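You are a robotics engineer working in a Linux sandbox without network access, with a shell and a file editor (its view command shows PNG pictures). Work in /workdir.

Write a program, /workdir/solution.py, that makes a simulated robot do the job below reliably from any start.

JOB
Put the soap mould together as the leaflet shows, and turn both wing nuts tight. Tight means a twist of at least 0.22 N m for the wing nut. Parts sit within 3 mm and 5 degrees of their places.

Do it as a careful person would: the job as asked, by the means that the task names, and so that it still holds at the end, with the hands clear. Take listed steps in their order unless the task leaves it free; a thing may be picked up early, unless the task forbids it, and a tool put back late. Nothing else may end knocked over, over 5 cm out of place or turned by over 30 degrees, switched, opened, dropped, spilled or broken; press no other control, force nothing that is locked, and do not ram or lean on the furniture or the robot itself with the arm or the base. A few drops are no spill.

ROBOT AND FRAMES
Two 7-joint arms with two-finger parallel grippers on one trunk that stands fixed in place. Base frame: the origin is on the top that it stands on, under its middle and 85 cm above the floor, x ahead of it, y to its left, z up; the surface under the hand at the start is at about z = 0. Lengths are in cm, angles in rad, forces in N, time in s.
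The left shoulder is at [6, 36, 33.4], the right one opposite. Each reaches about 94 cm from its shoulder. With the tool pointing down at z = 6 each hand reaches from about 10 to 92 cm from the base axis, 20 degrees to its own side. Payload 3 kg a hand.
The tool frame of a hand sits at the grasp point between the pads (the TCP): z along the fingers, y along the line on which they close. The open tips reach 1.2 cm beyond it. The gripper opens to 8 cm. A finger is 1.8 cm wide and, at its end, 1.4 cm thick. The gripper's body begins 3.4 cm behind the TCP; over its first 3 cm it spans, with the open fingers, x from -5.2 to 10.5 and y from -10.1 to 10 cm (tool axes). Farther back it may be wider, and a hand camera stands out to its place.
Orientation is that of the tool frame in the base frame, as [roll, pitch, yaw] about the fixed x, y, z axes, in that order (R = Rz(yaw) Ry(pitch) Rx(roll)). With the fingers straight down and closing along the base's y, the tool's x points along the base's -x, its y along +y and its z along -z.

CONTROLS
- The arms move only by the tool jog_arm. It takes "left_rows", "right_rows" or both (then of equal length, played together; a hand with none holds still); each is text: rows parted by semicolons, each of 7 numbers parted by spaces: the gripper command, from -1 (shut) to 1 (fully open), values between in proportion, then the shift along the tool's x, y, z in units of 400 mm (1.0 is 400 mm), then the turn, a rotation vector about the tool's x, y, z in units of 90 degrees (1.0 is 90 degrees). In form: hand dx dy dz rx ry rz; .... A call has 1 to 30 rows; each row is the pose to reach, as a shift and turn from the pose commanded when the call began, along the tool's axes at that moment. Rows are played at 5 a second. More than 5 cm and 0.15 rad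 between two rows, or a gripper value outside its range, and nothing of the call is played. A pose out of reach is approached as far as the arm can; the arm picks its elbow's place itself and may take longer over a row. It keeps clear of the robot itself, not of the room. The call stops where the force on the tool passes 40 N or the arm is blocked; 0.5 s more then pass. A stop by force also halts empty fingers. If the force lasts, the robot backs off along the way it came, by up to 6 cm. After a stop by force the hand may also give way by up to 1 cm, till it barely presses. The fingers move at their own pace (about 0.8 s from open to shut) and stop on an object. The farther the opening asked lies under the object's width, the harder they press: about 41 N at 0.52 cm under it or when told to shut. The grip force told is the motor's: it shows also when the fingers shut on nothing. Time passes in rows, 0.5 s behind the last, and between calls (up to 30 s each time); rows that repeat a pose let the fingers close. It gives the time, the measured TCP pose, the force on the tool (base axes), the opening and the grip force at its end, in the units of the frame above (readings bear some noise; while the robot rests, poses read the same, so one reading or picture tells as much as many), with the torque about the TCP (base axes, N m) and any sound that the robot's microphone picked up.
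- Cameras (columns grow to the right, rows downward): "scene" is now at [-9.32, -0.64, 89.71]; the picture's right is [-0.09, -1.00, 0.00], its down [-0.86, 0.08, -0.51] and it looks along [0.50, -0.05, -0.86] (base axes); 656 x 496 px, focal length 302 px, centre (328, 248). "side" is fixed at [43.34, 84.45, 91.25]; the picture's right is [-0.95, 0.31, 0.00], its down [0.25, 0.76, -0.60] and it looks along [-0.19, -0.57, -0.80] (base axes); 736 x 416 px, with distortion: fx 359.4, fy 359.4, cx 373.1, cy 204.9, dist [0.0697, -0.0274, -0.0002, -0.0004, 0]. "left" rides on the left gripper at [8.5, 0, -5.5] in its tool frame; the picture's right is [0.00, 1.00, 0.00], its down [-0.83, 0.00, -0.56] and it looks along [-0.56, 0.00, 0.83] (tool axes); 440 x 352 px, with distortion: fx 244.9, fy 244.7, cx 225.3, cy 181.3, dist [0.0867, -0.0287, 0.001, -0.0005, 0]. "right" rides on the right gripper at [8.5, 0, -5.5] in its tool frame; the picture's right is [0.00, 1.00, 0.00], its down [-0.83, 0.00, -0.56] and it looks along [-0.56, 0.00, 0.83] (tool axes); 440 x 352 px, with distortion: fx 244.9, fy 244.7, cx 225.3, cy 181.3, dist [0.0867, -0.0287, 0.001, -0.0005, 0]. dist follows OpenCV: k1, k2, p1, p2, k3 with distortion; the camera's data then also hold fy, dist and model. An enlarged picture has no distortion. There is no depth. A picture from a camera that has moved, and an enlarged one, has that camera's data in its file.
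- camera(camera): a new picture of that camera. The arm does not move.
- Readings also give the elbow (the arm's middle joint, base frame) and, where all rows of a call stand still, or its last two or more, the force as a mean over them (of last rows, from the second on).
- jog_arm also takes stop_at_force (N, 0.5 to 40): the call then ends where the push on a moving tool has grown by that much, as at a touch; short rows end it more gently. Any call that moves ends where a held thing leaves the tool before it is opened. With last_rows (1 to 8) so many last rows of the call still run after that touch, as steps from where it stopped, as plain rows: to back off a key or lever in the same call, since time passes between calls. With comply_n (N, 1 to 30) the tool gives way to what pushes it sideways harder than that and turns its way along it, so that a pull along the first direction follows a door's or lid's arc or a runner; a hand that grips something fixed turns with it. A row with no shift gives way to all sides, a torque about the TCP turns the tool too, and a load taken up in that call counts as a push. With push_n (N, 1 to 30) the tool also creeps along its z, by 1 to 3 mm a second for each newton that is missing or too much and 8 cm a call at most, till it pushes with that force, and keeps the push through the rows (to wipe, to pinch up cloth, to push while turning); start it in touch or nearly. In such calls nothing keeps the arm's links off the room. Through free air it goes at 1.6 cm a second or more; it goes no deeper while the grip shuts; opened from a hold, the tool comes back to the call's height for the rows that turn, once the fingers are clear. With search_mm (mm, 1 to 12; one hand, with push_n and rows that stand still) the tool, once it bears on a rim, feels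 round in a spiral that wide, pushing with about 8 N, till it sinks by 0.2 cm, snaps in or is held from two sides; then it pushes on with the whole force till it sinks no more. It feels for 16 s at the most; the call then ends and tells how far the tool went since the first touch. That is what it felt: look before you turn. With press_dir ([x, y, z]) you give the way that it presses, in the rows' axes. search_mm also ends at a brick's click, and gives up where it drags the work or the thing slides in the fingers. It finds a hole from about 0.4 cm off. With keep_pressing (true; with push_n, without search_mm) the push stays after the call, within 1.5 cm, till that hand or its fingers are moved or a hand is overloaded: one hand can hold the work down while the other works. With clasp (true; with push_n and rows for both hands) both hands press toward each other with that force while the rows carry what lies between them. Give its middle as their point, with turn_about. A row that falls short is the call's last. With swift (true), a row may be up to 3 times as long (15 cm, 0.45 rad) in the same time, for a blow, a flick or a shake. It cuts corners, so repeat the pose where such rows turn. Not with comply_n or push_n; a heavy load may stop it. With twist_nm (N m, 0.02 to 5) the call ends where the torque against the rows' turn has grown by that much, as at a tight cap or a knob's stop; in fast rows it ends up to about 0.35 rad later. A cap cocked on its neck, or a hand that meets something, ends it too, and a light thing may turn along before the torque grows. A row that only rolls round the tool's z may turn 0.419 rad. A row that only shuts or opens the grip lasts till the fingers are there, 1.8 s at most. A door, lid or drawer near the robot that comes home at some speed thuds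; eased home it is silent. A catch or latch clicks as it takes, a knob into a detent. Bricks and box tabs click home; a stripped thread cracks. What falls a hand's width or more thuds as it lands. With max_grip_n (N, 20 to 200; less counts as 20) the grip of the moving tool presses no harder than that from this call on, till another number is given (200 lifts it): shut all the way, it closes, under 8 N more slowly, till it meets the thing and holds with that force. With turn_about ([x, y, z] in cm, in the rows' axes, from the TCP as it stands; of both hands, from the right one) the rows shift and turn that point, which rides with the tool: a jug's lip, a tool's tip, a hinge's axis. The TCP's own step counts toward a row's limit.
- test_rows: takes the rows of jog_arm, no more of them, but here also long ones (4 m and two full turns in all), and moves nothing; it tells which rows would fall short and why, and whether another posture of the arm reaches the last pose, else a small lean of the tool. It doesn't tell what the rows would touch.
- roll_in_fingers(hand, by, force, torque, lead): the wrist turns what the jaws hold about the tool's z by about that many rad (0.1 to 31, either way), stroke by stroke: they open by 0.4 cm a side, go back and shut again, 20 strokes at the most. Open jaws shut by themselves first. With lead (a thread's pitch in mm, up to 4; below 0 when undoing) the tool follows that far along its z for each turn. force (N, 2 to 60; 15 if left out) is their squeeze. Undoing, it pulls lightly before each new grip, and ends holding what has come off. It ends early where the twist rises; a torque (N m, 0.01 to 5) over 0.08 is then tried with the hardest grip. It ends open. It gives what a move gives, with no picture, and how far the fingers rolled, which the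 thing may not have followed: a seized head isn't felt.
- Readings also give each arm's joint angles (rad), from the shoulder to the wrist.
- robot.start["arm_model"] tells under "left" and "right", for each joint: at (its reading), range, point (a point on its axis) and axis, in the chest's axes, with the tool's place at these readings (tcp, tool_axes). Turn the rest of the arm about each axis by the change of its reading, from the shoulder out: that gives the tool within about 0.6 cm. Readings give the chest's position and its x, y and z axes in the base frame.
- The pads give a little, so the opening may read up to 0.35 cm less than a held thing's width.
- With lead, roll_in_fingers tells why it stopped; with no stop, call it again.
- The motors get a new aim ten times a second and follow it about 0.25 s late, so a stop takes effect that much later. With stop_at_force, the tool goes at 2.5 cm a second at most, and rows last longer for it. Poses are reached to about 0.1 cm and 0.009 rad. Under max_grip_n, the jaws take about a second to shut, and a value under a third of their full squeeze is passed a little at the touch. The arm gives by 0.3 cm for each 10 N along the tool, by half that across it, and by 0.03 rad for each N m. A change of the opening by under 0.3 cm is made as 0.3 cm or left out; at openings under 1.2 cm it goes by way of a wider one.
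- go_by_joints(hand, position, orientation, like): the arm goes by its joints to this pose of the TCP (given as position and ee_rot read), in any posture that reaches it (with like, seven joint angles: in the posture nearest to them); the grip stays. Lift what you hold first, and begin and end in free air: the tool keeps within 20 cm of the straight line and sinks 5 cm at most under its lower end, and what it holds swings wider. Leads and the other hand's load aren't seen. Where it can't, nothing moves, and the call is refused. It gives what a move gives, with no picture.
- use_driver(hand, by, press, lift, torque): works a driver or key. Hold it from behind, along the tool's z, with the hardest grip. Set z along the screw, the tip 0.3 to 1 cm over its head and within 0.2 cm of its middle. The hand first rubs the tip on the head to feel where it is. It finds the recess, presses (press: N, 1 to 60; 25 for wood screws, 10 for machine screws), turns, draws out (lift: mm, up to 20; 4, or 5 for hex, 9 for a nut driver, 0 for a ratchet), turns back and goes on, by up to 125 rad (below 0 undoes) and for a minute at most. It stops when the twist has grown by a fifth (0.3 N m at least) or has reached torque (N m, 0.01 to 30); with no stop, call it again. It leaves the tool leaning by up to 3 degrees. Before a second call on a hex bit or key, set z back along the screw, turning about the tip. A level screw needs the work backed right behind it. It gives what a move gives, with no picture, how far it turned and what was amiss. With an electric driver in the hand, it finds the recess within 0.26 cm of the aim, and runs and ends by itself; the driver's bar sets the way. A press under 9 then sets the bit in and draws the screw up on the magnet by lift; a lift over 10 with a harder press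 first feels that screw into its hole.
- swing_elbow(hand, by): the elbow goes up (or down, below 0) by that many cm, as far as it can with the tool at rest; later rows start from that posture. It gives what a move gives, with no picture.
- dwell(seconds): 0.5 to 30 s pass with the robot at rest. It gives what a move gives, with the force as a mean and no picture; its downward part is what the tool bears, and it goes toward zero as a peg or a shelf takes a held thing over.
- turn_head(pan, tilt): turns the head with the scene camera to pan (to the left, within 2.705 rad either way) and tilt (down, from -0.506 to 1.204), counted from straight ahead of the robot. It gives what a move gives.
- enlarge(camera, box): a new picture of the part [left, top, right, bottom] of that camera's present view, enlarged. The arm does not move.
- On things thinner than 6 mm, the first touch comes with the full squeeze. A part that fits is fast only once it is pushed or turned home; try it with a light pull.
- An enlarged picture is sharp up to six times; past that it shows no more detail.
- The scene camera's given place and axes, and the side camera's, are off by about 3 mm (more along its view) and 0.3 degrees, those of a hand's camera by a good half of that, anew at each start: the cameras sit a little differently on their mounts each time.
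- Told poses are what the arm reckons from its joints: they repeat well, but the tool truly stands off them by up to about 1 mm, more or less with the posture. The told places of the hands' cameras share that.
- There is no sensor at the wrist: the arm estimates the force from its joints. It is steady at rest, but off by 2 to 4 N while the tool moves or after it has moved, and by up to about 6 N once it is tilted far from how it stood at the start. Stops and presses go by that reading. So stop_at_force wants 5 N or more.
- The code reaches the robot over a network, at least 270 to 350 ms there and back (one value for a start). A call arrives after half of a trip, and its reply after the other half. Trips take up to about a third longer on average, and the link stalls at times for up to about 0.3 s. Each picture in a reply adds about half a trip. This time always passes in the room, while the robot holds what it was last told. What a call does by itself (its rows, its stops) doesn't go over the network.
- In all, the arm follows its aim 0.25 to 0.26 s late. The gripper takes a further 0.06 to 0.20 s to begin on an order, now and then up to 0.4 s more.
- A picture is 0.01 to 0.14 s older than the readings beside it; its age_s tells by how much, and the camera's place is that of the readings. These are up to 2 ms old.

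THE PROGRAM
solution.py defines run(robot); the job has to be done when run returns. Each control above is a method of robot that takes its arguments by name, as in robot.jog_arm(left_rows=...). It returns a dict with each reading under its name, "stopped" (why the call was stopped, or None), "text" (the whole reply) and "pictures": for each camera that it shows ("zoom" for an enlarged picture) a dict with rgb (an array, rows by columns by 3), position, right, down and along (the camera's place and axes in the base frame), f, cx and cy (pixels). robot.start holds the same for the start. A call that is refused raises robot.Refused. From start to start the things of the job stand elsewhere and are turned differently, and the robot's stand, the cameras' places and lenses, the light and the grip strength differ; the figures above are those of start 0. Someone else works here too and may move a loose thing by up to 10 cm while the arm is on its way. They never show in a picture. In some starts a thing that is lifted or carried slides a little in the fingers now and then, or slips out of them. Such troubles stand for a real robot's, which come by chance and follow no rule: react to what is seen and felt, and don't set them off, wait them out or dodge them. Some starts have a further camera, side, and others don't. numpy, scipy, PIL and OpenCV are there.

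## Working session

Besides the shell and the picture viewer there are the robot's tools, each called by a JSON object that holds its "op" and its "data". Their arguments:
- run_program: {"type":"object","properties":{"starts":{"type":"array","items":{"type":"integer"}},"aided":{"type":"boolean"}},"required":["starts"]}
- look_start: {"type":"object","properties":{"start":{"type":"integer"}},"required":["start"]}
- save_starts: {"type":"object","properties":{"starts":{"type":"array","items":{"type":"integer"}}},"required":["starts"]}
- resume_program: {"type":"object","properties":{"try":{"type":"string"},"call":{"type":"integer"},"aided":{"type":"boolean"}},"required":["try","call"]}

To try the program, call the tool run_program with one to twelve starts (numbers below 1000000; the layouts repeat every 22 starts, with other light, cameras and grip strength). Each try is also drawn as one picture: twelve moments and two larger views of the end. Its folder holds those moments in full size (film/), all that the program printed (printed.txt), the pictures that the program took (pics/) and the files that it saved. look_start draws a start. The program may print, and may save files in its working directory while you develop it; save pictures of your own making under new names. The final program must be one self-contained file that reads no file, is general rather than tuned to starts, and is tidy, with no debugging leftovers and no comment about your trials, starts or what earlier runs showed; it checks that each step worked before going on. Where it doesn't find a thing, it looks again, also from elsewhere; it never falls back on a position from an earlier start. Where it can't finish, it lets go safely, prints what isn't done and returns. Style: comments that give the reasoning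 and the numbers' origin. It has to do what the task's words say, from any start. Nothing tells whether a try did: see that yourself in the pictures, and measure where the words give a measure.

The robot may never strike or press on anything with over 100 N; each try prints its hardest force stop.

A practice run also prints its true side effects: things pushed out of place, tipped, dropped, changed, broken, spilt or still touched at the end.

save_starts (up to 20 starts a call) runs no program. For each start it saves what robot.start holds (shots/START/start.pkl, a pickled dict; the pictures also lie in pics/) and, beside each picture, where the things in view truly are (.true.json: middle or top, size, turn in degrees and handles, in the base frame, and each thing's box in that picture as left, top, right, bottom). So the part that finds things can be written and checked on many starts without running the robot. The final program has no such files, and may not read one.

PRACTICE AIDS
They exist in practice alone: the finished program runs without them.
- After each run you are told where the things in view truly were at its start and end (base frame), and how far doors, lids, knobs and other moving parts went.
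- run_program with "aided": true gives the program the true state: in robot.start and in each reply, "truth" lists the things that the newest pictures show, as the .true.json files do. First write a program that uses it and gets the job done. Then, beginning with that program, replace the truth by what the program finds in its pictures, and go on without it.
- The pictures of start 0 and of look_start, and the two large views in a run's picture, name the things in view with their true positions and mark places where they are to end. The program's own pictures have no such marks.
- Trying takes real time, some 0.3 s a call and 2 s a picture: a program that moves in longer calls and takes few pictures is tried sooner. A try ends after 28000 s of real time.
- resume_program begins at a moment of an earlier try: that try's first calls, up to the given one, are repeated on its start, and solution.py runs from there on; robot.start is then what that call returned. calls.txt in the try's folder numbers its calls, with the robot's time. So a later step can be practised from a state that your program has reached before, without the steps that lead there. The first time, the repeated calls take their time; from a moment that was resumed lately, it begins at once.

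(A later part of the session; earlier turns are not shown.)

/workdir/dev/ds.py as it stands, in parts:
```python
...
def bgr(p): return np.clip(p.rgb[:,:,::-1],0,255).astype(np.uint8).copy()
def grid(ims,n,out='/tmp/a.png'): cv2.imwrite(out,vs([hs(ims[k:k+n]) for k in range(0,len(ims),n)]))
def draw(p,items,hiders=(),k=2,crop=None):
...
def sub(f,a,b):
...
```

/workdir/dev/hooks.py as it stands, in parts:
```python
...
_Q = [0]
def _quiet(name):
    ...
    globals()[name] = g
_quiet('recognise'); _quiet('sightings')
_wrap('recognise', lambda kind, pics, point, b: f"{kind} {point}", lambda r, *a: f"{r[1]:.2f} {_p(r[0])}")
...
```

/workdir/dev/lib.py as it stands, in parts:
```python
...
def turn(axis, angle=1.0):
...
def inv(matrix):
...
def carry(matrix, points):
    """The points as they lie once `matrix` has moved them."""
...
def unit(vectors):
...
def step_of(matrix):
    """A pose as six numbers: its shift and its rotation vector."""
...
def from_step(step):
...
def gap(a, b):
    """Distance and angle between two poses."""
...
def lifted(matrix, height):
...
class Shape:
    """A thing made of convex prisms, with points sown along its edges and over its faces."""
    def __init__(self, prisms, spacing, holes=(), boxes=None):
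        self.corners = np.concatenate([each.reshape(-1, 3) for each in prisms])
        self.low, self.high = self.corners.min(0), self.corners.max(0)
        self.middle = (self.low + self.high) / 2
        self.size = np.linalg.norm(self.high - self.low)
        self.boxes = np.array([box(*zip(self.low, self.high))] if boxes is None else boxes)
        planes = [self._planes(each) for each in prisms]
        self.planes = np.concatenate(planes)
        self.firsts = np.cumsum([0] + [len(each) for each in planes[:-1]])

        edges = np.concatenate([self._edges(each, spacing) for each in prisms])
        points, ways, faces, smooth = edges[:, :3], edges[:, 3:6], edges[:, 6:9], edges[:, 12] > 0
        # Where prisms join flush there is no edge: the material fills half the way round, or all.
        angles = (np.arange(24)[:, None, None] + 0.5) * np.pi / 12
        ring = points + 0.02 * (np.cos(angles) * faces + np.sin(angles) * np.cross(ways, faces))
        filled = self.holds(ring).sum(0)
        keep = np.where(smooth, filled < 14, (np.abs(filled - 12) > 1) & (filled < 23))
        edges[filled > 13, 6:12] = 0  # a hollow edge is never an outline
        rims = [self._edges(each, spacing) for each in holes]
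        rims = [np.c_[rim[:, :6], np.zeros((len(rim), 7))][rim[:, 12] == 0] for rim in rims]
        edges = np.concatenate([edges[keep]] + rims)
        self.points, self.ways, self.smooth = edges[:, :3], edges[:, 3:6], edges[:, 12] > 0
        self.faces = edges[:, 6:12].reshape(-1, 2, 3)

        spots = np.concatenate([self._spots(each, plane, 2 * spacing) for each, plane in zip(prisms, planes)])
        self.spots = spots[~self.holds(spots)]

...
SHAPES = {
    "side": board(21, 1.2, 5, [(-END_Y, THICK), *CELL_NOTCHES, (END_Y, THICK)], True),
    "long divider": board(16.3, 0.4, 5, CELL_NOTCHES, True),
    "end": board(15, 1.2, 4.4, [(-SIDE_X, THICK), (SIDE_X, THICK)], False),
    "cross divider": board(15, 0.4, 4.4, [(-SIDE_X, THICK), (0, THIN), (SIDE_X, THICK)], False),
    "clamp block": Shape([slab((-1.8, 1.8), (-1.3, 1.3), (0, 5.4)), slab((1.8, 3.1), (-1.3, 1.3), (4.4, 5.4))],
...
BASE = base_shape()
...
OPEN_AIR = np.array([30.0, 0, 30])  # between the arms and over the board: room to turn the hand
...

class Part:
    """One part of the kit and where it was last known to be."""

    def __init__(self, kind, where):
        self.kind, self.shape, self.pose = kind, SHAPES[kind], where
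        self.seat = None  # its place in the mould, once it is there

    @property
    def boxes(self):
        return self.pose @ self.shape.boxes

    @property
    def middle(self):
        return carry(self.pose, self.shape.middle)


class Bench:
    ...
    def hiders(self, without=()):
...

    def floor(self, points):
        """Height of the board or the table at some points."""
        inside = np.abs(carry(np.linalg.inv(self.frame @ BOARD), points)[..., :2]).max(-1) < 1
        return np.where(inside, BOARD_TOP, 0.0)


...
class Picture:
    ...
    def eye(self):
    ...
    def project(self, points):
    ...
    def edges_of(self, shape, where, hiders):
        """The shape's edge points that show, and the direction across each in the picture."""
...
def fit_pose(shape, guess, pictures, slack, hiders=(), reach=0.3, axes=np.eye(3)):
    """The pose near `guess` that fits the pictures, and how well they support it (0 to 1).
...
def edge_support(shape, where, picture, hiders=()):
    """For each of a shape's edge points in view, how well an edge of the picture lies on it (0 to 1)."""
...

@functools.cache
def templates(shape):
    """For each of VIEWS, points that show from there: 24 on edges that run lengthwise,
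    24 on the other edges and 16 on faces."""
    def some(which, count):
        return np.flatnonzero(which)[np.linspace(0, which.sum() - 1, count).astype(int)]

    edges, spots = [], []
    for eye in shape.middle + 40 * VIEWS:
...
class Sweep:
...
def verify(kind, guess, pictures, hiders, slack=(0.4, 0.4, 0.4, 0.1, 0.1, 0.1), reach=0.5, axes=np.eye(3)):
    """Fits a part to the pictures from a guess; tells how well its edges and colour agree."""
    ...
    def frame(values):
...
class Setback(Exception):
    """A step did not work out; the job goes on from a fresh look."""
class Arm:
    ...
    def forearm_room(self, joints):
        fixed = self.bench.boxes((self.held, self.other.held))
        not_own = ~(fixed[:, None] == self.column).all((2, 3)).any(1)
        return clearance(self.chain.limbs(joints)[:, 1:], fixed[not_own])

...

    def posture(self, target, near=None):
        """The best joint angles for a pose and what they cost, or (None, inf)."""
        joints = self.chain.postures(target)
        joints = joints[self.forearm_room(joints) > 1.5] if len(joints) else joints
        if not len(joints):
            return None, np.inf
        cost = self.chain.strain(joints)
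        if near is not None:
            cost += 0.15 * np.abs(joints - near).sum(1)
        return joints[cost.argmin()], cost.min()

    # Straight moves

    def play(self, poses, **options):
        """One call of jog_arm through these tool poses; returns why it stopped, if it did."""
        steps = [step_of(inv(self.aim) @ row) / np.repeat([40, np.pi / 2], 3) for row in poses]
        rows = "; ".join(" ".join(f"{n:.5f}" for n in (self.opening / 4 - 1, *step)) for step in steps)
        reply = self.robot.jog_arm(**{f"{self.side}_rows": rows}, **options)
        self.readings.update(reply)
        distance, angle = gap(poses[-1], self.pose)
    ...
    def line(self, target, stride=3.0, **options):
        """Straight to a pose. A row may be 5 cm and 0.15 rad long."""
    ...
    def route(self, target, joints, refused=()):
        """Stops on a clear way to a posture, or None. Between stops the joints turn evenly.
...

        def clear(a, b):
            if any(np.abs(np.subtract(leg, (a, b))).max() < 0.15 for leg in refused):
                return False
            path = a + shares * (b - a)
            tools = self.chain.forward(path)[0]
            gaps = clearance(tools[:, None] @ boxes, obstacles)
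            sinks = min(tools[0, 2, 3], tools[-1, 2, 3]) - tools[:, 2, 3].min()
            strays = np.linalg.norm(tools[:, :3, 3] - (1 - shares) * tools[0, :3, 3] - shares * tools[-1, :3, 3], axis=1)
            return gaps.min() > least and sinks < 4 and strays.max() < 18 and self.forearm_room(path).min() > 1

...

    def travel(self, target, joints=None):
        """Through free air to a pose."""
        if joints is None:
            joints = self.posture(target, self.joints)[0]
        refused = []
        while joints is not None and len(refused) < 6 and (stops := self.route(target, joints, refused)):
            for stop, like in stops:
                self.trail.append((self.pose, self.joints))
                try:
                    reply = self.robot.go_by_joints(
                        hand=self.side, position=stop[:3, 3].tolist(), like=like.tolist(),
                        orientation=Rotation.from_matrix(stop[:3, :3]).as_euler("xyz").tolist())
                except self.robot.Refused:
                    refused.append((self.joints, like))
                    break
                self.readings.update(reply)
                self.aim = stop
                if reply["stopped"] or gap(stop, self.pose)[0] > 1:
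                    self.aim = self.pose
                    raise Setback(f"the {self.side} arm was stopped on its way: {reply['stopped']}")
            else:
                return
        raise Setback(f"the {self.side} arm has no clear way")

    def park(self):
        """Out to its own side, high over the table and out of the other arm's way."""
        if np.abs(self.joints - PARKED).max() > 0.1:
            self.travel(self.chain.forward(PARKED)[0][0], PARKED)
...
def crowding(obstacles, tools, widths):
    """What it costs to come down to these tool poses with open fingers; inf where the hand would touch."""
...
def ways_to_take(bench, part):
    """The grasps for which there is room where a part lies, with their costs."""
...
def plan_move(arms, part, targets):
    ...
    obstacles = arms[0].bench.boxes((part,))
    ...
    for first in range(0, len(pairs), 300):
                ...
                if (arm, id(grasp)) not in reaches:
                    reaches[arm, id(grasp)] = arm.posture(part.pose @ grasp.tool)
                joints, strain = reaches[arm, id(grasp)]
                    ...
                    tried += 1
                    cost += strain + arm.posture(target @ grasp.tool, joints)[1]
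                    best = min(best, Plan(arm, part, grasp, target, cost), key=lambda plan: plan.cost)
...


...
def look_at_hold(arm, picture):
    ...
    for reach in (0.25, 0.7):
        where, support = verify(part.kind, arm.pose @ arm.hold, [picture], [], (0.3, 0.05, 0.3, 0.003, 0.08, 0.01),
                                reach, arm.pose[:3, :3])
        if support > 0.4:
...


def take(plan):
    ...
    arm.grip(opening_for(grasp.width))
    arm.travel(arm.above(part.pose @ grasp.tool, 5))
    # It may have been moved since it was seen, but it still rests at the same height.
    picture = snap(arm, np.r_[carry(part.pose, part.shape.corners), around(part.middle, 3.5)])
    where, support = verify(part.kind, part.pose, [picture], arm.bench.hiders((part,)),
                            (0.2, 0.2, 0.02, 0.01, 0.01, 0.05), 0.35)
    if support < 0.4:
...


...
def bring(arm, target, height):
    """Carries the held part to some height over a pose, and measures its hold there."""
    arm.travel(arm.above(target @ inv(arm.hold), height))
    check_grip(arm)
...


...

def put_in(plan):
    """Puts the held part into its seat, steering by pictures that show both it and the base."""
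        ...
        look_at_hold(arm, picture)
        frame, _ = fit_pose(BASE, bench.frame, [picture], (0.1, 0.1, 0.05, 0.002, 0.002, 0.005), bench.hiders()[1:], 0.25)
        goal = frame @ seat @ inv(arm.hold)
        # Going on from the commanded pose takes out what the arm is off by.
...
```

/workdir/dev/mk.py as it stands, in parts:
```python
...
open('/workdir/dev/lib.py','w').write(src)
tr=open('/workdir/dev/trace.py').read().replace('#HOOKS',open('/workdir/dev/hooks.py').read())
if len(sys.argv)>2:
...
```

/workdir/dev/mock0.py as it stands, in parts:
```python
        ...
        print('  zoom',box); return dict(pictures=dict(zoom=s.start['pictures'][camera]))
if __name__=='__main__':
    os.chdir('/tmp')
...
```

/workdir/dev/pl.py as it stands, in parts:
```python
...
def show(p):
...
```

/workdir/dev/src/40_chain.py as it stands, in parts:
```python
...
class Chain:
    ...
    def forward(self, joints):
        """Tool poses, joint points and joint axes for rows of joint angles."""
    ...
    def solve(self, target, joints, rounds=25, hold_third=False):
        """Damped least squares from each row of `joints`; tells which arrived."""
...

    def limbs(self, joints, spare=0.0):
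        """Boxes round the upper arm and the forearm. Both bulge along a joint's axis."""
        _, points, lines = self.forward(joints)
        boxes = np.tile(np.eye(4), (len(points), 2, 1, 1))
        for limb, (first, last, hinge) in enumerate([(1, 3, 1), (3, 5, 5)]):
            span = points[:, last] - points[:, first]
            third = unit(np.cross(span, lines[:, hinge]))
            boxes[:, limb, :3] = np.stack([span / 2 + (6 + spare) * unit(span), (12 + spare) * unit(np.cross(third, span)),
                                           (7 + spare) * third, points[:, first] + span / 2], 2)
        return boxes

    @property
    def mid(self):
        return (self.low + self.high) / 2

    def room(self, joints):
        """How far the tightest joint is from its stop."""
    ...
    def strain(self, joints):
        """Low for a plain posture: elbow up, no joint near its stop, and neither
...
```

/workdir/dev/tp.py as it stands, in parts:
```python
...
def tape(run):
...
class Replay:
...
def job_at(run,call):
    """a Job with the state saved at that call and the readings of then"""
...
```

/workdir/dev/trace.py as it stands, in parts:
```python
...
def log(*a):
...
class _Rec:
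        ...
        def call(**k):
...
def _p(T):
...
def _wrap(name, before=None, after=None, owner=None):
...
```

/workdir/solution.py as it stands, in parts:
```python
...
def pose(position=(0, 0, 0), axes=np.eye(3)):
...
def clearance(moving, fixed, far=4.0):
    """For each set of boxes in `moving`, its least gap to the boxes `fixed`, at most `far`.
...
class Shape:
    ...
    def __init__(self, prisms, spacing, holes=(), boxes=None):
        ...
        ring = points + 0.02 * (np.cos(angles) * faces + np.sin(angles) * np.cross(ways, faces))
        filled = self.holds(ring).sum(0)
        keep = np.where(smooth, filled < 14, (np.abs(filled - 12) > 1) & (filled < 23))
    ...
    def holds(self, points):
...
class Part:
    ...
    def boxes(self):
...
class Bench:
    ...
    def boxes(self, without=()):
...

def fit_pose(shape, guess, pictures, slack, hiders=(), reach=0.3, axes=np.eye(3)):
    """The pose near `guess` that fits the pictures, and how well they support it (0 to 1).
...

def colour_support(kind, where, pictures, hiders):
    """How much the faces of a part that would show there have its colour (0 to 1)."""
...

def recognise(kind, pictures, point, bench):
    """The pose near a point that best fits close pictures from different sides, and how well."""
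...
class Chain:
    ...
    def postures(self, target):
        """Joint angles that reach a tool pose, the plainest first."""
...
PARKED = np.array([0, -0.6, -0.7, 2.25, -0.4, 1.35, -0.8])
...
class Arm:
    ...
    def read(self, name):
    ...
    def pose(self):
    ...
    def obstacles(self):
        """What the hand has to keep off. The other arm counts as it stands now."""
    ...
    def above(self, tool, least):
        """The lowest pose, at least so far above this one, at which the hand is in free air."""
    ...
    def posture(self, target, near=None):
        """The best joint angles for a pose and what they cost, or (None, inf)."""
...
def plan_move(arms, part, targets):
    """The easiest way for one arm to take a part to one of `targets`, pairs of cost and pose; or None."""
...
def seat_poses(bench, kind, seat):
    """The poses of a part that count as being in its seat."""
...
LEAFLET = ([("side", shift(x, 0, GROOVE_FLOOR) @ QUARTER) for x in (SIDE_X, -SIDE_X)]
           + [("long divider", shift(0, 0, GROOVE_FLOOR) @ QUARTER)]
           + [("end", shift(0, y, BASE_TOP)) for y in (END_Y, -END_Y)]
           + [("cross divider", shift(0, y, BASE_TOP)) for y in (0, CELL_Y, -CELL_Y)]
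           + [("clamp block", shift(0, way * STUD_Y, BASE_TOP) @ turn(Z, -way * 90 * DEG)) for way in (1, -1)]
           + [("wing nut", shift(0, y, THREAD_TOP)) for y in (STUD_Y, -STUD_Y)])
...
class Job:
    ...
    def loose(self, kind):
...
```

```bash
cd /workdir && tail -22 runs/025_start0/log.txt | head -12 | cut -c1-200; echo; tail -16 runs/025_start1/log.txt | cut -c1-200; echo; grep -n -m1 -B12 -A6 SETBACK runs/025_start2/log.txt | cut -c1-200; grep -h "lower\|search" runs/025*/log.txt | cut -c1-200
```

```text
 100  179.1     . jog r [31.63  5.36 16.94] F [-3.5  0.3 -1.5] M [ 0.1  -0.24  0.05] w 2.02   
 100  179.1 recover SETBACK the right arm has no clear way
 101  180.6   . jog r [31.63  5.36 16.94] F [-3.5  0.4 -1.4] M [ 0.09 -0.24  0.04] w 2.82   
 102  182.0   . jog r [31.63  5.36 21.94] F [-3.7  0.4  0.3] M [ 0.1  -0.28 -0.08] w 2.82   
 102  182.0 fit_next STATE end [0.  8.9 2.7]
 102  182.0   plan_move -> right end c4.3 at[-3.3   0.    4.05] w1.20 tilt 0->0 from [ -1.52 -16.88   1.2 ] r[ 0.  0. -0.] to [0.  8.9 2.7] r[0. 0. 0.] 0.3s
 102  182.0   plan_move -> left end c4.5 at[-2.7   0.    4.35] w1.20 tilt 0->0 from [ -1.52 -20.18   1.2 ] r[ 0.  0. -0.] to [0.  8.9 2.7] r[  0.   0. 180.] 0.3s
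 102  182.0   take right end c4.3 at[-3.3   0.    4.05] w1.20 tilt 0->0 from [ -1.52 -16.88   1.2 ] r[ 0.  0. -0.] to [0.  8.9 2.7] r[0. 0. 0.]
 103  184.0     . jog r [31.62  5.37 21.93] F [-3.6  0.5  0.4] M [ 0.08 -0.28 -0.09] w 2.02   
 103  184.0 recover SETBACK the right arm has no clear way
 103  184.0 fit_next STATE end [0.  8.9 2.7]
 103  184.0   plan_move -> right end c4.3 at[-3.3   0.    4.05] w1.20 tilt 0->0 from [ -1.52 -16.88   1.2 ] r[ 0.  0. -0.] to [0.  8.9 2.7] r[0. 0. 0.] 0.3s

 121  206.8     . jog l [33.84  7.05  7.05] F [1.  1.5 1.3] M [ 0.05 -0.07  0.11] w 1.15 {'stop_at_force': 8} stopped in row 14 (left hand): TOUCH; the  
 121  206.8     lower -> 0.00 0.0s
 122  208.3     . jog l [33.84  7.05  7.04] F [ 1.7  0.5 -0.9] M [0.03 0.01 0.06] w 2.05   
 123  210.0     . jog l [33.8   7.1  12.03] F [1.5 1.2 0.1] M [-0.12  0.12 -0.18] w 2.05   
 123  210.0 fit_next STATE end [ 0.  -8.9  2.7]
 123  210.0   plan_move -> left end c2.6 at[3.3  0.   4.35] w1.20 tilt -15->-15 from [-11.72 -29.14   0.95] r[ 0.1  0.4 92.4] to [-0.  -8.9  2.7] r[  0.   0. 180.] 0.1s
 123  210.0   take left end c2.6 at[3.3  0.   4.35] w1.20 tilt -15->-15 from [-11.72 -29.14   0.95] r[ 0.1  0.4 92.4] to [-0.  -8.9  2.7] r[  0.   0. 180.]
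 124  211.3     . jog l [33.8   7.1  12.01] F [1.6 1.2 0.1] M [-0.12  0.12 -0.17] w 2.05   
 125  213.6     . go_ l [ 24.82 -27.55  10.2 ] F [ 0.8  0.2 -1.3] M [-0.05  0.09 -0.06] w 2.05   
 126  213.6     verify -> end 0.68 [-11.71 -29.06   0.95] r[ 0.3  0.2 92.4] moved [ 0.08 -0.01  0.    0.2  -0.26 -0.05] 0.0s
 127  215.3     . jog l [ 24.86 -27.49   7.73] F [ 1.9  0.9 -1.8] M [-0.18  0.24 -0.18] w 2.05   
 128  217.4     . jog l [ 24.85 -27.5    5.31] F [ 2.6  1.5 -0.7] M [-0.21  0.16  0.  ] w 2.05 {'stop_at_force': 8}  
 129  219.0     . jog l [ 24.83 -27.5    5.32] F [ 2.5  1.5 -0.7] M [-0.24  0.16 -0.02] w 1.15   
 130  220.6     . jog l [ 24.81 -27.5    9.25] F [ 1.8 -0.3 -1.4] M [ 0.09  0.12 -0.29] w 1.15   
 130  220.6   put_in left end c2.6 at[3.3  0.   4.35] w1.20 tilt -15->-15 from [-11.71 -29.06   0.95] r[ 0.3  0.2 92.4] to [-0.  -8.9  2.7] r[  0.   0. 180.]
 130  220.6 recover SETBACK the left arm has no clear way

134-  96  162.3     lower -> 0.62 0.0s
135-  97  168.4     . jog r [36.57 10.34  6.64] F [-0.8  0.7  0.7] M [-0.06 -0.07  0.06] w 0.34 {'push_n': 10, 'search_mm': 3, 'press_dir': [-0.0, -0.0, 1.0]} stopped in row 2 (right hand): it sank an
136-  98  169.9     . jog r [36.58 10.34  6.63] F [-0.7  1.  -0.1] M [-0.11 -0.07  0.04] w 1.25   
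137-  99  171.5     . jog r [36.58 10.36 11.62] F [0.2 0.2 0. ] M [-0.07  0.   -0.07] w 1.25   
138-  99  171.5 fit_next STATE end [0.  8.9 2.7]
139-  99  171.5   plan_move -> right end c3.3 at[-3.3   0.    4.05] w1.20 tilt 0->0 from [ -1.37 -16.95   1.2 ] r[ 0.  0. -0.] to [0.  8.9 2.7] r[0. 0. 0.] 0.2s
140-  99  171.5   plan_move -> right end c3.7 at[-3.3   0.    4.05] w1.20 tilt 0->0 from [ -1.37 -20.25   1.2 ] r[ 0.  0. -0.] to [0.  8.9 2.7] r[0. 0. 0.] 0.2s
141-  99  171.5   take right end c3.3 at[-3.3   0.    4.05] w1.20 tilt 0->0 from [ -1.37 -16.95   1.2 ] r[ 0.  0. -0.] to [0.  8.9 2.7] r[0. 0. 0.]
142- 100  173.5     . jog r [36.58 10.36 11.59] F [0.3 0.3 0.1] M [-0.08  0.01 -0.08] w 2.03   
143- 101  176.4     . go_ r [32.01 -8.72 15.27] F [0.4 0.7 2.1] M [ 0.01  0.11 -0.06] w 2.03   
144- 102  177.7     . go_ r [32.01 -8.71 10.23] F [-1.5  0.3  0.3] M [ 0.   -0.29  0.02] w 2.03   
145- 103  177.7     verify -> end 0.39 [ -1.44 -16.86   1.19] r[-0.3 -0.1  0.1] moved [-0.07  0.09 -0.   -0.31 -0.14  0.08] 0.0s
146: 103  177.7 recover SETBACK the end is no longer where it was
147- 104  179.7   . jog r [32.01 -8.71 10.23] F [-1.4 -0.2  0.4] M [ 0.08 -0.25  0.01] w 2.83   
148- 105  181.1   . jog r [31.99 -8.74 15.22] F [0.1 1.1 0.4] M [-0.04  0.01 -0.17] w 2.83   
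149- 105  181.1 fit_next STATE end [0.  8.9 2.7]
150- 106  184.4   . go_ r [ 33.5  -69.13  43.22] F [ 1.1  0.8 -0.4] M [-0.08  0.2  -0.16] w 2.83   
151- 107  187.7   . go_ l [34.92 -3.04 40.67] F [-1.9  0.   0.1] M [ 0.01 -0.06  0.  ] w 8.01   
152- 111  187.7   sightings end
  56  106.6     lower -> -0.01 0.0s
  74  135.8     lower -> -0.02 0.0s
  93  163.1     lower -> 0.64 0.0s
  94  168.7     . jog r [31.65  5.35  6.93] F [-2.1  1.1  1. ] M [ 0.03 -0.09  0.05] w 0.32 {'push_n': 10, 'search_mm': 3, 'press_dir': [-0.07, 0.0, 1.0]} stopped in row 2 (right hand): it sank and be
  59  107.2     lower -> 0.58 0.0s
  60  110.9     . jog r [42.47  0.25  6.68] F [ 0.7 -0.2  3.7] M [0.18 0.11 0.12] w 1.15 {'push_n': 10, 'search_mm': 3, 'press_dir': [-0.01, 0.0, 1.0]} stopped in row 2 (right hand): it sank and bears
  80  140.6     lower -> 0.14 0.0s
  99  168.1     lower -> 0.16 0.0s
 121  206.8     lower -> 0.00 0.0s
  57  106.8     lower -> -0.03 0.0s
  77  135.8     lower -> 0.00 0.0s
  96  162.3     lower -> 0.62 0.0s
  97  168.4     . jog r [36.57 10.34  6.64] F [-0.8  0.7  0.7] M [-0.06 -0.07  0.06] w 0.34 {'push_n': 10, 'search_mm': 3, 'press_dir': [-0.0, -0.0, 1.0]} stopped in row 2 (right hand): it sank and be
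```

```bash
cd /workdir && cat >> dev/tp.py <<'E'
import os,io,contextlib
def replay(run,names=('verify',),upto=None):
    """runs the try's own program on its tape; returns [(call, name, args, kwargs, result)], its globals"""
    d=tape(run); src=open(glob.glob(f'/workdir/runs/{run}*/solution.py')[0]).read(); G={'__name__':'x'}; exec(src,G); out=[]
    for nm in names:
        def mk(f,nm):
            def g(*a,**k):
                r=f(*a,**k)
                if not G['_Q'][0] or nm in('recognise','sightings'): out.append((G['_N'][0],nm,a,k,r))
                if upto and G['_N'][0]>upto: raise End
                return r
            return g
        G[nm]=mk(G[nm],nm)
    cwd=os.getcwd(); os.chdir('/tmp')
    try:
        with contextlib.redirect_stdout(io.StringIO()): G['run'](Replay(d))
    except End as e: print('end',str(e)[:100])
    os.chdir(cwd); return out,G
E
cat > dev/show.py <<'E'
from tp import *
calls=list(map(int,sys.argv[2:])); out,G=replay(sys.argv[1],('verify',),max(calls)); ims=[]
for n,nm,a,k,r in out:
    if n in calls:
        for p in a[2]:
            ims.append(draw(p,[(G['SHAPES'][a[0]],r[0])],a[3],k=1.5 if p.size[0]<500 else .75))
        print(n,a[0],round(r[1],2),'edges',G['fit_pose'](G['SHAPES'][a[0]],r[0],a[2],[1e-3]*6,a[3])[1],'colour',G['colour_support'](a[0],r[0],a[2],a[3]))
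grid(ims,2)
E
dev/py dev/show.py 025_start2 95 103
cat > /tmp/t.py <<'E'
from tp import *
job=job_at('025_start0',102); a=job.right; b=job.bench
p=plan_move(job.arms,job.loose('end')[0],seat_poses(b,'end',LEAFLET[3][1]))
T=a.above(p.part.pose@p.grasp.tool,5); print(T,a.posture(T,a.joints),a.chain.postures(T),a.posture(p.part.pose@p.grasp.tool))
print(clearance((T@a.boxes())[None],a.obstacles()))
E
dev/py /tmp/t.py
```

```text
end 
103 end 0.39 edges 0.8193818945734548 colour 0.03610124280464377
[[ -1.     0.    -0.    26.96]
 [  0.     1.    -0.   -13.63]
 [  0.    -0.    -1.    10.22]
 [  0.     0.     0.     1.  ]] (None, inf) [] (array([-0.38,  0.27,  0.9 ,  2.88, -1.14,  0.23,  1.63]), np.float64(1.6595385747815328))
[3.42]
```

View /tmp/a.png

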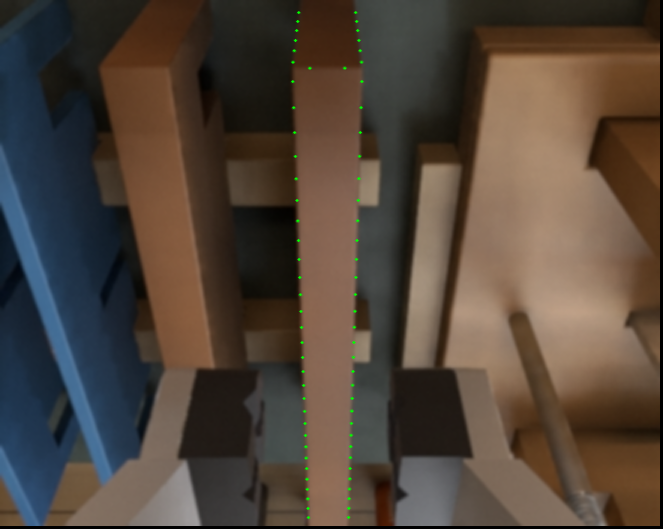

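```bash
cd /workdir && cat > /tmp/t.py <<'E'
from tp import *
job=job_at('025_start0',102); a=job.left; b=job.bench
part=job.loose('end')[0]
for c,g in sorted(ways_to_take(b,part),key=lambda x:x[0])[:8]:
    T=part.pose@g.tool; print(round(c,2),g.tool[:3,3],T[:3,0],[round(x.posture(T)[1],2) for x in(job.left,job.right)],end=' -> ')
    for _,t in seat_poses(b,'end',LEAFLET[3][1]):
        U=t@g.tool; print(crowding(b.boxes((part,)),[U],[g.width]),[round(x.posture(U)[1],2) for x in(job.left,job.right)],end=' | ')
    print()
out,G=replay('025_start1',()); job=G['_JOB'][0]; a=job.left; b=job.bench
t=b.frame@LEAFLET[4][1]@turn(Z,np.pi); T=a.above(t@inv(a.hold),6.4); print(T[:3,3],a.posture(T,a.joints),a.joints)
print(clearance(np.array([a.pose,T])[:,None]@a.boxes(),a.obstacles()))
for h in (2,5,12,24): 
    m=lifted(a.pose,h); q,ok=a.chain.solve(m,a.joints); print(h,q,ok,clearance((m@a.boxes())[None],a.obstacles()),a.forearm_room(q))
E
dev/py /tmp/t.py
```

```text
1.15 [-2.7   0.    4.05] [-1.  0.  0.] [np.float64(0.0), np.float64(1.56)] -> [1.05] [np.float64(1.82), np.float64(0.0)] | [1.05] [np.float64(0.85), np.float64(0.0)] | 
1.24 [-3.3   0.    4.05] [-1.  0.  0.] [np.float64(0.0), np.float64(1.66)] -> [0.8] [np.float64(1.95), np.float64(0.0)] | [0.8] [np.float64(0.78), np.float64(0.0)] | 
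1.31 [-2.7   0.    4.35] [-1.  0.  0.] [np.float64(0.0), np.float64(1.69)] -> [0.75] [np.float64(1.98), np.float64(0.0)] | [0.75] [np.float64(0.9), np.float64(0.0)] | 
1.4 [-3.3   0.    4.35] [-1.  0.  0.] [np.float64(0.0), np.float64(1.79)] -> [0.75] [np.float64(2.13), np.float64(0.0)] | [0.75] [np.float64(0.82), np.float64(0.0)] | 
1.77 [-3.3   0.    4.35] [-0.97  0.   -0.26] [inf, np.float64(1.84)] -> [0.] [np.float64(0.82), np.float64(1.08)] | [inf] [np.float64(0.47), inf] | 
1.83 [-2.7   0.    4.35] [-0.97  0.   -0.26] [inf, np.float64(1.76)] -> [0.04] [np.float64(0.78), np.float64(0.22)] | [inf] [np.float64(0.49), np.float64(0.01)] | 
2.14 [-3.3   0.    4.35] [-0.97  0.    0.26] [np.float64(0.08), np.float64(1.09)] -> [inf] [np.float64(0.89), np.float64(0.01)] | [inf] [np.float64(1.29), np.float64(0.02)] | 
2.14 [-3.3   0.    4.35] [ 0.97 -0.   -0.26] [np.float64(0.08), np.float64(1.09)] -> [inf] [np.float64(0.89), np.float64(0.01)] | [inf] [np.float64(0.72), np.float64(0.02)] | 
[ 33.41 -10.66  13.42] (array([ 1.05,  0.27,  0.  ,  2.32, -0.51,  0.47,  1.5 ]), np.float64(0.47403257306997043)) [ 0.89  0.65  0.38  1.95 -0.38  0.35 -0.02]
[2.28 1.65]
2 [[ 0.87  0.61  0.4   1.96 -0.36  0.38 -0.04]] [ True] [2.02] [4.]
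5 [[ 0.84  0.55  0.44  1.97 -0.33  0.43 -0.06]] [ True] [-0.72] [4.]
12 [[ 0.76  0.43  0.53  1.97 -0.25  0.56 -0.11]] [ True] [-1.92] [3.74]
24 [[ 0.65  0.27  0.67  1.86 -0.14  0.81 -0.17]] [ True] [-0.06] [2.15]
```

```bash
cd /workdir && for r in 025_start0 025_start2; do sed -n '/take .*long/,/fit_next/p' runs/$r/log.txt | grep -v "go_\|look_at" | cut -c1-190; done
```

```text
  76  139.0   take right long divider c0.9 at[-2.1   0.    4.65] w0.40 tilt 0->0 from [-3.48 21.67  1.2 ] r[ 0.  0. -0.] to [0.  0.  2.1] r[  0.   0. -90.]
  77  140.6     . jog r [25.96  1.13 11.95] F [-2.8  1.1 -1.7] M [ 0.11 -0.18 -0.1 ] w 1.26   
  79  143.4     verify -> long divider 0.85 [-3.52 21.69  1.2 ] r[ 0.  -0.2  0.1] moved [-0.04  0.02 -0.    0.03 -0.21  0.09] 0.0s
  80  145.3     . jog r [26.22 24.95  8.33] F [-1.5  0.4  0.1] M [-0.06 -0.05 -0.03] w 1.26   
  81  147.5     . jog r [26.18 24.93  5.8 ] F [-1.8  0.3 -1.1] M [ 0.13 -0.16 -0.07] w 1.26 {'stop_at_force': 8}  
  82  149.0     . jog r [26.21 24.92  5.83] F [-1.5  0.9  1. ] M [ 0.06 -0.02 -0.08] w 0.32   
  83  150.7     . jog r [26.19 24.9   8.77] F [-3.7  2.1 -1.3] M [-0.05 -0.22 -0.06] w 0.32   
  83  150.7   put_in right long divider c0.9 at[-2.1   0.    4.65] w0.40 tilt 0->0 from [-3.52 21.69  1.2 ] r[ 0.  -0.2  0.1] to [0.  0.  2.1] r[  0.   0. -90.]
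  87  156.2     verify -> long divider 0.66 [0.06 0.34 4.4 ] r[  0.    2.6 -90. ] moved [-0.35  0.05 -0.24 -0.01  2.63  0.04] 0.0s
  88  158.1     . jog r [31.76  5.24  9.  ] F [-1.3 -0.3  0.9] M [ 0.27 -0.01 -0.04] w 0.32   
  89  158.1     verify -> long divider 0.77 [ 0.03 -0.02  4.15] r[  0.3   1.1 -90. ] moved [ 0.04  0.02 -0.08 -0.01  1.1  -0.06] 0.0s
  89  158.1     fit_pose -> BASE 0.55 [ 0.09  0.03  0.05 -0.03 -0.   -0.22] 0.0s
  90  159.9     . jog r [31.88  5.35  8.34] F [-3.2  1.1  0. ] M [-0.08 -0.18 -0.01] w 0.32   
  91  159.9     verify -> long divider 0.82 [ 0.11 -0.    3.56] r[ -0.4   0.  -90. ] moved [ 0.02  0.02  0.03 -0.01 -0.09  0.02] 0.0s
  91  159.9     fit_pose -> BASE 0.58 [ 0.1  -0.    0.05 -0.04 -0.01 -0.14] 0.0s
  92  161.7     . jog r [31.83  5.38  7.8 ] F [-2.4  1.5 -1. ] M [-0.07 -0.19  0.05] w 0.32   
  93  163.1     . jog r [31.83  5.35  7.57] F [-2.3  0.3 -0.4] M [ 0.17 -0.26 -0.03] w 0.32 {'stop_at_force': 8} stopped in row 3 (right hand): TOUCH; the  
  93  163.1     lower -> 0.64 0.0s
  94  168.7     . jog r [31.65  5.35  6.93] F [-2.1  1.1  1. ] M [ 0.03 -0.09  0.05] w 0.32 {'push_n': 10, 'search_mm': 3, 'press_dir': [-0.07, 0.0, 1.0]} stopped in row 2 (right hand): it s
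  95  170.1     . jog r [31.65  5.36  6.92] F [-2.1  1.   0.2] M [ 0.01 -0.09  0.04] w 1.22   
  96  171.9     . jog r [31.65  5.34 11.96] F [-1.4  1.1 -0.5] M [ 0.09 -0.09 -0.02] w 1.22   
  96  171.9 fit_next STATE end [0.  8.9 2.7]
  79  138.9   take right long divider c0.9 at[-2.1   0.    4.65] w0.40 tilt 0->0 from [-3.34 21.6   1.2 ] r[ 0.  0. -0.] to [0.  0.  2.1] r[  0.   0. -90.]
  80  140.4     . jog r [30.96  6.21 11.71] F [-0.5  0.  -0.1] M [ 0.01 -0.06 -0.09] w 1.27   
  82  143.2     verify -> long divider 0.85 [-3.37 21.66  1.2 ] r[ 0.1 -0.1 -0. ] moved [-0.04  0.06  0.    0.06 -0.1  -0.01] 0.0s
  83  144.9     . jog r [31.12 29.86  8.35] F [-0.1  0.5  1.3] M [-0.02 -0.06 -0.02] w 1.27   
  84  147.1     . jog r [31.13 29.88  5.78] F [-0.1  0.3  0.1] M [-0.02 -0.09 -0.02] w 1.27 {'stop_at_force': 8}  
  85  148.6     . jog r [31.13 29.88  5.79] F [-0.2  0.1  0. ] M [-0.01 -0.11 -0.02] w 0.34   
  86  150.2     . jog r [31.09 29.85  8.82] F [-1.2 -0.7  0.6] M [ 0.04 -0.14 -0.07] w 0.34   
  86  150.2   put_in right long divider c0.9 at[-2.1   0.    4.65] w0.40 tilt 0->0 from [-3.37 21.66  1.2 ] r[ 0.1 -0.1 -0. ] to [0.  0.  2.1] r[  0.   0. -90.]
  90  155.4     verify -> long divider 0.74 [-0.08  0.07  4.74] r[  0.    0.8 -89.7] moved [-0.02 -0.09  0.04  0.05  0.61  0.18] 0.0s
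  91  157.2     . jog r [36.73 10.37  8.75] F [-0.6  1.5 -0.6] M [-0.19 -0.06  0.  ] w 0.34   
  92  157.2     verify -> long divider 0.71 [0.02 0.06 4.15] r[  0.1   0.2 -89.7] moved [-0.03  0.02 -0.02 -0.01  0.03  0.03] 0.0s
  92  157.2     fit_pose -> BASE 0.52 [-0.02  0.02 -0.16 -0.    0.02 -0.02] 0.0s
  93  158.9     . jog r [36.69 10.34  7.94] F [-0.8  2.1  1. ] M [-0.26 -0.18 -0.01] w 0.34   
  94  158.9     verify -> long divider 0.75 [-0.03 -0.09  3.41] r[ -0.   -0.7 -90.2] moved [ 0.08  0.01  0.05 -0.   -0.45 -0.03] 0.0s
  94  158.9     fit_pose -> BASE 0.59 [ 0.08 -0.   -0.01 -0.01 -0.01 -0.16] 0.0s
  95  160.6     . jog r [36.81 10.36  7.58] F [-1.5  1.4  0.9] M [-0.21 -0.18 -0.02] w 0.34   
  96  162.3     . jog r [36.81 10.36  7.27] F [ 0.6  1.9 -0.5] M [-0.17  0.09  0.  ] w 0.34 {'stop_at_force': 8} stopped in row 4 (right hand): TOUCH; the  
  96  162.3     lower -> 0.62 0.0s
  97  168.4     . jog r [36.57 10.34  6.64] F [-0.8  0.7  0.7] M [-0.06 -0.07  0.06] w 0.34 {'push_n': 10, 'search_mm': 3, 'press_dir': [-0.0, -0.0, 1.0]} stopped in row 2 (right hand): it s
  98  169.9     . jog r [36.58 10.34  6.63] F [-0.7  1.  -0.1] M [-0.11 -0.07  0.04] w 1.25   
  99  171.5     . jog r [36.58 10.36 11.62] F [0.2 0.2 0. ] M [-0.07  0.   -0.07] w 1.25   
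  99  171.5 fit_next STATE end [0.  8.9 2.7]
```

```bash
cd /workdir && cat > dev/show.py <<'E'
from tp import *
calls=list(map(int,sys.argv[2:])); out,G=replay(sys.argv[1],('fit_pose',),max(calls)); ims={}
for n,nm,a,k,r in out:
    if n in calls:
        for i,p in enumerate(a[2]):
            hid=a[4] if len(a)>4 else k.get('hiders',())
            ims.setdefault((n,i),(p,[]))[1].append((a[0],r[0],hid))
        print(n,round(r[1],2))
K=float(os.environ.get('K',2)); res=[]
for p,items in ims.values():
    k=K if p.size[0]<500 else K/2
    im=cv2.resize(bgr(p),None,fx=k,fy=k,interpolation=cv2.INTER_CUBIC)
    for j,(shape,where,h) in enumerate(items):
        pts,ac=p.edges_of(shape,where,h); s=edge_support(shape,where,p,h)
        for (u,v),g in zip((p.project(carry(where,pts))+.5)*k-.5,s):
            cv2.circle(im,(int(round(u*16)),int(round(v*16))),14,[(0,255,0),(255,255,0)][j%2] if g>.2 else (0,0,255),-1,cv2.LINE_AA,4)
    res.append(im)
grid(res,2)
E
dev/py dev/show.py 025_start0 91
```

```text
91 0.82
91 0.58
```

View /tmp/a.png

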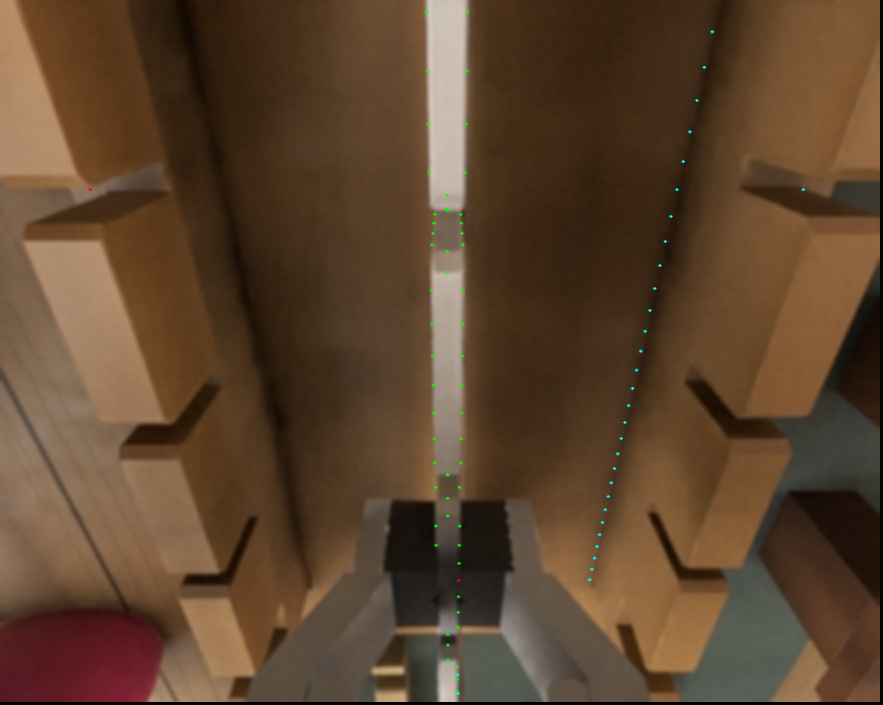

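```bash
cd /workdir && cat > /tmp/ed.py <<'E'
from ed import *
sub('20','''        self.corners = np.concatenate([each.reshape(-1, 3) for each in prisms])''','''        self.prisms = prisms
        self.corners = np.concatenate([each.reshape(-1, 3) for each in prisms])''')
sub('25','''    def floor(self''','''    def seated(self):
        return [part for part in self.parts if part.seat is not None]

    def floor(self''')
sub('25','''class Part:''','''@functools.cache
def assembly(seats):
    """The base with boards in their seats as one shape. Each seat is a kind and six numbers."""
    return Shape(BASE.prisms + [carry(from_step(np.array(seat)), each) for kind, *seat in seats
                                for each in SHAPES[kind].prisms], 0.6)


class Part:''')
cut('40','    def limbs(self','    @property\n    def mid','''    def limbs(self, joints, spare=0.0):
        """Boxes round the shoulder, the upper arm and the forearm. All bulge along a joint's axis."""
        _, points, lines = self.forward(joints)
        shoulder, elbow, wrist = points[:, 1], points[:, 3], points[:, 5]
        boxes = np.tile(np.eye(4), (len(points), 3, 1, 1))
        for limb, (first, last, hinge) in enumerate([
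                (shoulder - 8 * Z, shoulder + 8 * Z, 1), (shoulder, elbow + 7 * unit(elbow - shoulder), 1),
                (elbow - 7 * unit(wrist - elbow), wrist + 7 * unit(wrist - elbow), 5)]):
            third = unit(np.cross(last - first, lines[:, hinge]))
            boxes[:, limb, :3] = np.stack([(last - first) / 2, (12 + spare) * unit(np.cross(third, last - first)),
                                           (7 + spare) * third, (first + last) / 2], 2)
        return boxes

''')
sub('50','self.chain.limbs(joints)[:, 1:]','self.chain.limbs(joints)[:, 2:]')
cut('50','    def posture(self','    # Straight moves','''    def posture(self, target, near=None, below=None):
        """The best joint angles for a pose and what they cost, or (None, inf).

        With `below`, the arm has to get from there to that second pose as well.
        """
        joints = self.chain.postures(target)
        if not len(joints):
            return None, np.inf
        cost = np.where(self.forearm_room(joints) > 1.5, self.chain.strain(joints), np.inf)
        if below is not None:
            lower, arrived = self.chain.solve(below, joints, hold_third=True)
            arrived &= (self.chain.room(lower) > 0.12) & (np.abs(lower - joints).max(1) < 1) & (self.forearm_room(lower) > 1.5)
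            cost = np.where(arrived, np.maximum(cost, self.chain.strain(lower)), np.inf)
        if near is not None:
            cost += 0.1 * np.abs(joints - near).sum(1)
        return (joints[cost.argmin()], cost.min()) if cost.min() < np.inf else (None, np.inf)

''')
cut('50','''        def clear(a, b):''','    def travel(self','''        Stop = collections.namedtuple("Stop", "tool joints")
        verdicts = {}

        def clear(a, b):
            key = np.r_[a.joints, b.joints].tobytes()
            if key not in verdicts:
                path = a.joints + shares * (b.joints - a.joints)
                tools = self.chain.forward(path)[0]
                places = tools[:, :3, 3]
                # The robot itself refuses a way that sinks by 5 cm or strays by 20.
                verdicts[key] = (
                    min(places[0, 2], places[-1, 2]) - places[:, 2].min() < 4
                    and np.linalg.norm(places - places[0] - shares * (places[-1] - places[0]), axis=1).max() < 18
                    and all(np.abs(np.subtract(leg, (a.joints, b.joints))).max() > 0.15 for leg in refused)
                    and clearance(tools[:, None] @ boxes, obstacles, 2).min() > least
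                    and self.forearm_room(path).min() > 1)
            return verdicts[key]

        def stop_at(position, like):
            """The tool turned as it is in a posture, but at another place."""
            moved = pose(position, self.chain.forward(like)[0][0, :3, :3])
            found, arrived = self.chain.solve(moved, like)
            return [Stop(moved, found[0])] if arrived[0] and np.abs(found[0] - like).max() < 1.2 else []

        def ways_out(way, depth):
            """Ways on from an end that don't turn the hand: upward, or toward the open middle."""
            last = way[-1]
            inward = OPEN_AIR - last.tool[:3, 3]
            moves = [4 * Z, 10 * Z, 22 * Z, 0.4 * inward, inward] + [10 * unit(inward * mask) for mask in (X, Y, X + Y)]
            longer = [way + [stop] for move in moves * (depth > 0) if np.linalg.norm(move) > 3
                      for stop in stop_at(last.tool[:3, 3] + move, last.joints) if clear(last, stop)]
            return [way] + [each for new in longer for each in ways_out(new, depth - 1)]

        def length(way):
            return sum(6 + gap(a.tool, b.tool)[0] for a, b in zip(way, way[1:]))

        start, goal = Stop(self.pose, self.joints), Stop(target, joints)
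        back = [start]  # out of a tight corner, the way in may be the only one
        for depth in (0, 1, 2):
            exits = ways_out([start], depth)
            while depth == 2 and len(back) <= min(4, len(self.trail)) and clear(back[-1], Stop(*self.trail[-len(back)])):
                back.append(Stop(*self.trail[-len(back)]))
                exits += ways_out(list(back), 1)
            # Joints swing the hand in an arc; more legs hold it nearer to the straight line.
            ways = itertools.product(*([(length(way), way) for way in each] for each in (exits, ways_out([goal], depth))),
                                     (1, 2, 3) if depth else (1,))
            for (_, leave), (_, arrive), legs in sorted(ways, key=lambda way: way[0][0] + way[1][0] + 8 * way[2])[:300]:
                first, last = leave[-1], arrive[-1]
                middle = [stop for share in np.arange(1, legs) / legs for stop in stop_at(
                    (first.tool + share * (last.tool - first.tool))[:3, 3], first.joints + share * (last.joints - first.joints))]
                if all(clear(a, b) for a, b in zip([first] + middle, middle + [last])):
                    return leave[1:] + middle + arrive[::-1]
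        return None

''')
sub('50','''        """Through free air to a pose."""
        if joints is None:
            joints = self.posture(target, self.joints)[0]''','''        """Through free air to a pose."""
        if joints is None:
            joints = self.posture(target, self.joints)[0]''')
sub('50','''    def park(self):''','''    def hover(self, goal, height):
        """Through free air to some height over a pose, in a posture that can go down to it."""
        target = self.above(goal, height)
        joints, _ = self.posture(target, self.joints, goal)
        if joints is None:
            raise Setback(f"the {self.side} arm does not reach there")
        self.travel(target, joints)

    def park(self):''')
sub('60','''reaches[arm, id(grasp)] = arm.posture(part.pose @ grasp.tool)''','''reaches[arm, id(grasp)] = arm.posture(lifted(part.pose @ grasp.tool, 6), None, part.pose @ grasp.tool)''')
sub('60','''arm.posture(target @ grasp.tool, joints)[1]''','''arm.posture(lifted(target @ grasp.tool, 8), joints, target @ grasp.tool)[1]''')
sub('70','''    arm.travel(arm.above(part.pose @ grasp.tool, 5))''','''    arm.hover(part.pose @ grasp.tool, 5)''')
sub('70','''    arm.travel(arm.above(target @ inv(arm.hold), height))''','''    arm.hover(target @ inv(arm.hold), height)''')
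sub('70','''verify(part.kind, arm.pose @ arm.hold, [picture], [], (0.3, 0.05, 0.3, 0.003, 0.08, 0.01),
                                reach, arm.pose[:3, :3])''','''fit_pose(part.shape, arm.pose @ arm.hold, [picture], (0.3, 0.05, 0.3, 0.003, 0.08, 0.01),
                                  [], reach, arm.pose[:3, :3])''')
sub('70','''verify(part.kind, part.pose, [picture], arm.bench.hiders((part,)),
                            (0.2, 0.2, 0.02, 0.01, 0.01, 0.05), 0.35)''','''fit_pose(part.shape, part.pose, [picture], (0.2, 0.2, 0.02, 0.01, 0.01, 0.05),
                              arm.bench.hiders((part,)), 0.35)''')
sub('70','''        frame, _ = fit_pose(BASE, bench.frame, [picture], (0.1, 0.1, 0.05, 0.002, 0.002, 0.005), bench.hiders()[1:], 0.25)
        goal = frame @ seat @ inv(arm.hold)''','''        goal = see_mould(bench, picture) @ seat @ inv(arm.hold)''')
sub('70','''def put_in(plan):''','''def see_mould(bench, picture):
    """The mould's frame as a picture has it, which takes out what the arm is off by just there."""
    boards = [part for part in bench.seated() if part.shape.size > 10]
    shape = assembly(tuple((part.kind, *step_of(part.seat).round(6)) for part in boards))
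    return fit_pose(shape, bench.frame, [picture], (0.1, 0.1, 0.05, 0.002, 0.002, 0.005), bench.hiders(boards)[1:], 0.25)[0]


def put_in(plan):''')
E
dev/py /tmp/ed.py && python - <<'E'
s=open('/workdir/dev/hooks.py').read()
import re
s=re.sub(r"_wrap\('verify'.*\n","",s)
s=re.sub(r"_wrap\('fit_pose'.*\n","""_wrap('fit_pose', None, lambda r, shape, guess, *a, **k: f"{([n for n in SHAPES if SHAPES[n] is shape]+['MOULD'])[0]} {r[1]:.2f} {_p(r[0])} moved {step_of(inv(guess)@r[0])*[1,1,1,57,57,57]}" if not _Q[0] else '#')\n""",s)
s=s.replace("_quiet('recognise');","_quiet('recognise'); _quiet('verify');")
s+="_wrap('route', None, lambda r, *a, **k: '#' if r else 'NONE', Arm)\n"
open('/workdir/dev/hooks.py','w').write(s)
E
cat > /tmp/t.py <<'E'
from tp import *
out,G=replay('025_start1',()); J=G['_JOB'][0]
job=job_at('025_start1',123); a=job.left; a.readings.update(J.left.readings); b=job.bench
a.held=job.loose('end')[0]; a.hold=J.left.hold
t=b.frame@LEAFLET[4][1]@turn(Z,np.pi); T=a.above(t@inv(a.hold),6.4); t0=time.time(); q=a.posture(T,a.joints,t@inv(a.hold))[0]
print([s[0][:3,3] for s in a.route(T,q)],time.time()-t0)
t0=time.time(); s=assembly(tuple((k,*step_of(s).round(6)) for k,s in LEAFLET[:8])); print(time.time()-t0,len(s.points))
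E
dev/py /tmp/t.py; python dev/mk.py
```

```text
Traceback (most recent call last):
  File "/tmp/ed.py", line 1, in <module>
    from ed import *
  File "/tmp/ed.py", line 2, in <module>
    sub('20','''        self.corners = np.concatenate([each.reshape(-1, 3) for each in prisms])''','''        self.prisms = prisms
    ^^^
NameError: name 'sub' is not defined. Did you mean: 'sum'?
Traceback (most recent call last):
  File "/tmp/t.py", line 5, in <module>
    t=b.frame@LEAFLET[4][1]@turn(Z,np.pi); T=a.above(t@inv(a.hold),6.4); t0=time.time(); q=a.posture(T,a.joints,t@inv(a.hold))[0]
                                                                                           ~~~~~~~~~^^^^^^^^^^^^^^^^^^^^^^^^^^
TypeError: Arm.posture() takes from 2 to 3 positional arguments but 4 were given
```

```bash
cd /workdir && mv /tmp/ed.py /tmp/edit.py && dev/py /tmp/edit.py && dev/py /tmp/t.py; python dev/mk.py
```

```text
[array([ 33.41, -10.66,  17.42]), array([ 33.41, -10.66,  13.42])] 0.09650421142578125
0.8190233707427979 3108
```

```bash
cd /workdir && cat > /tmp/edit.py <<'E'
from ed import *
sub('20','filled = self.holds(ring).sum(0)','filled = sum(self.holds(each).astype(int) for each in ring)')
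E
dev/py /tmp/edit.py; python dev/mk.py
```

```text
(no output)
```

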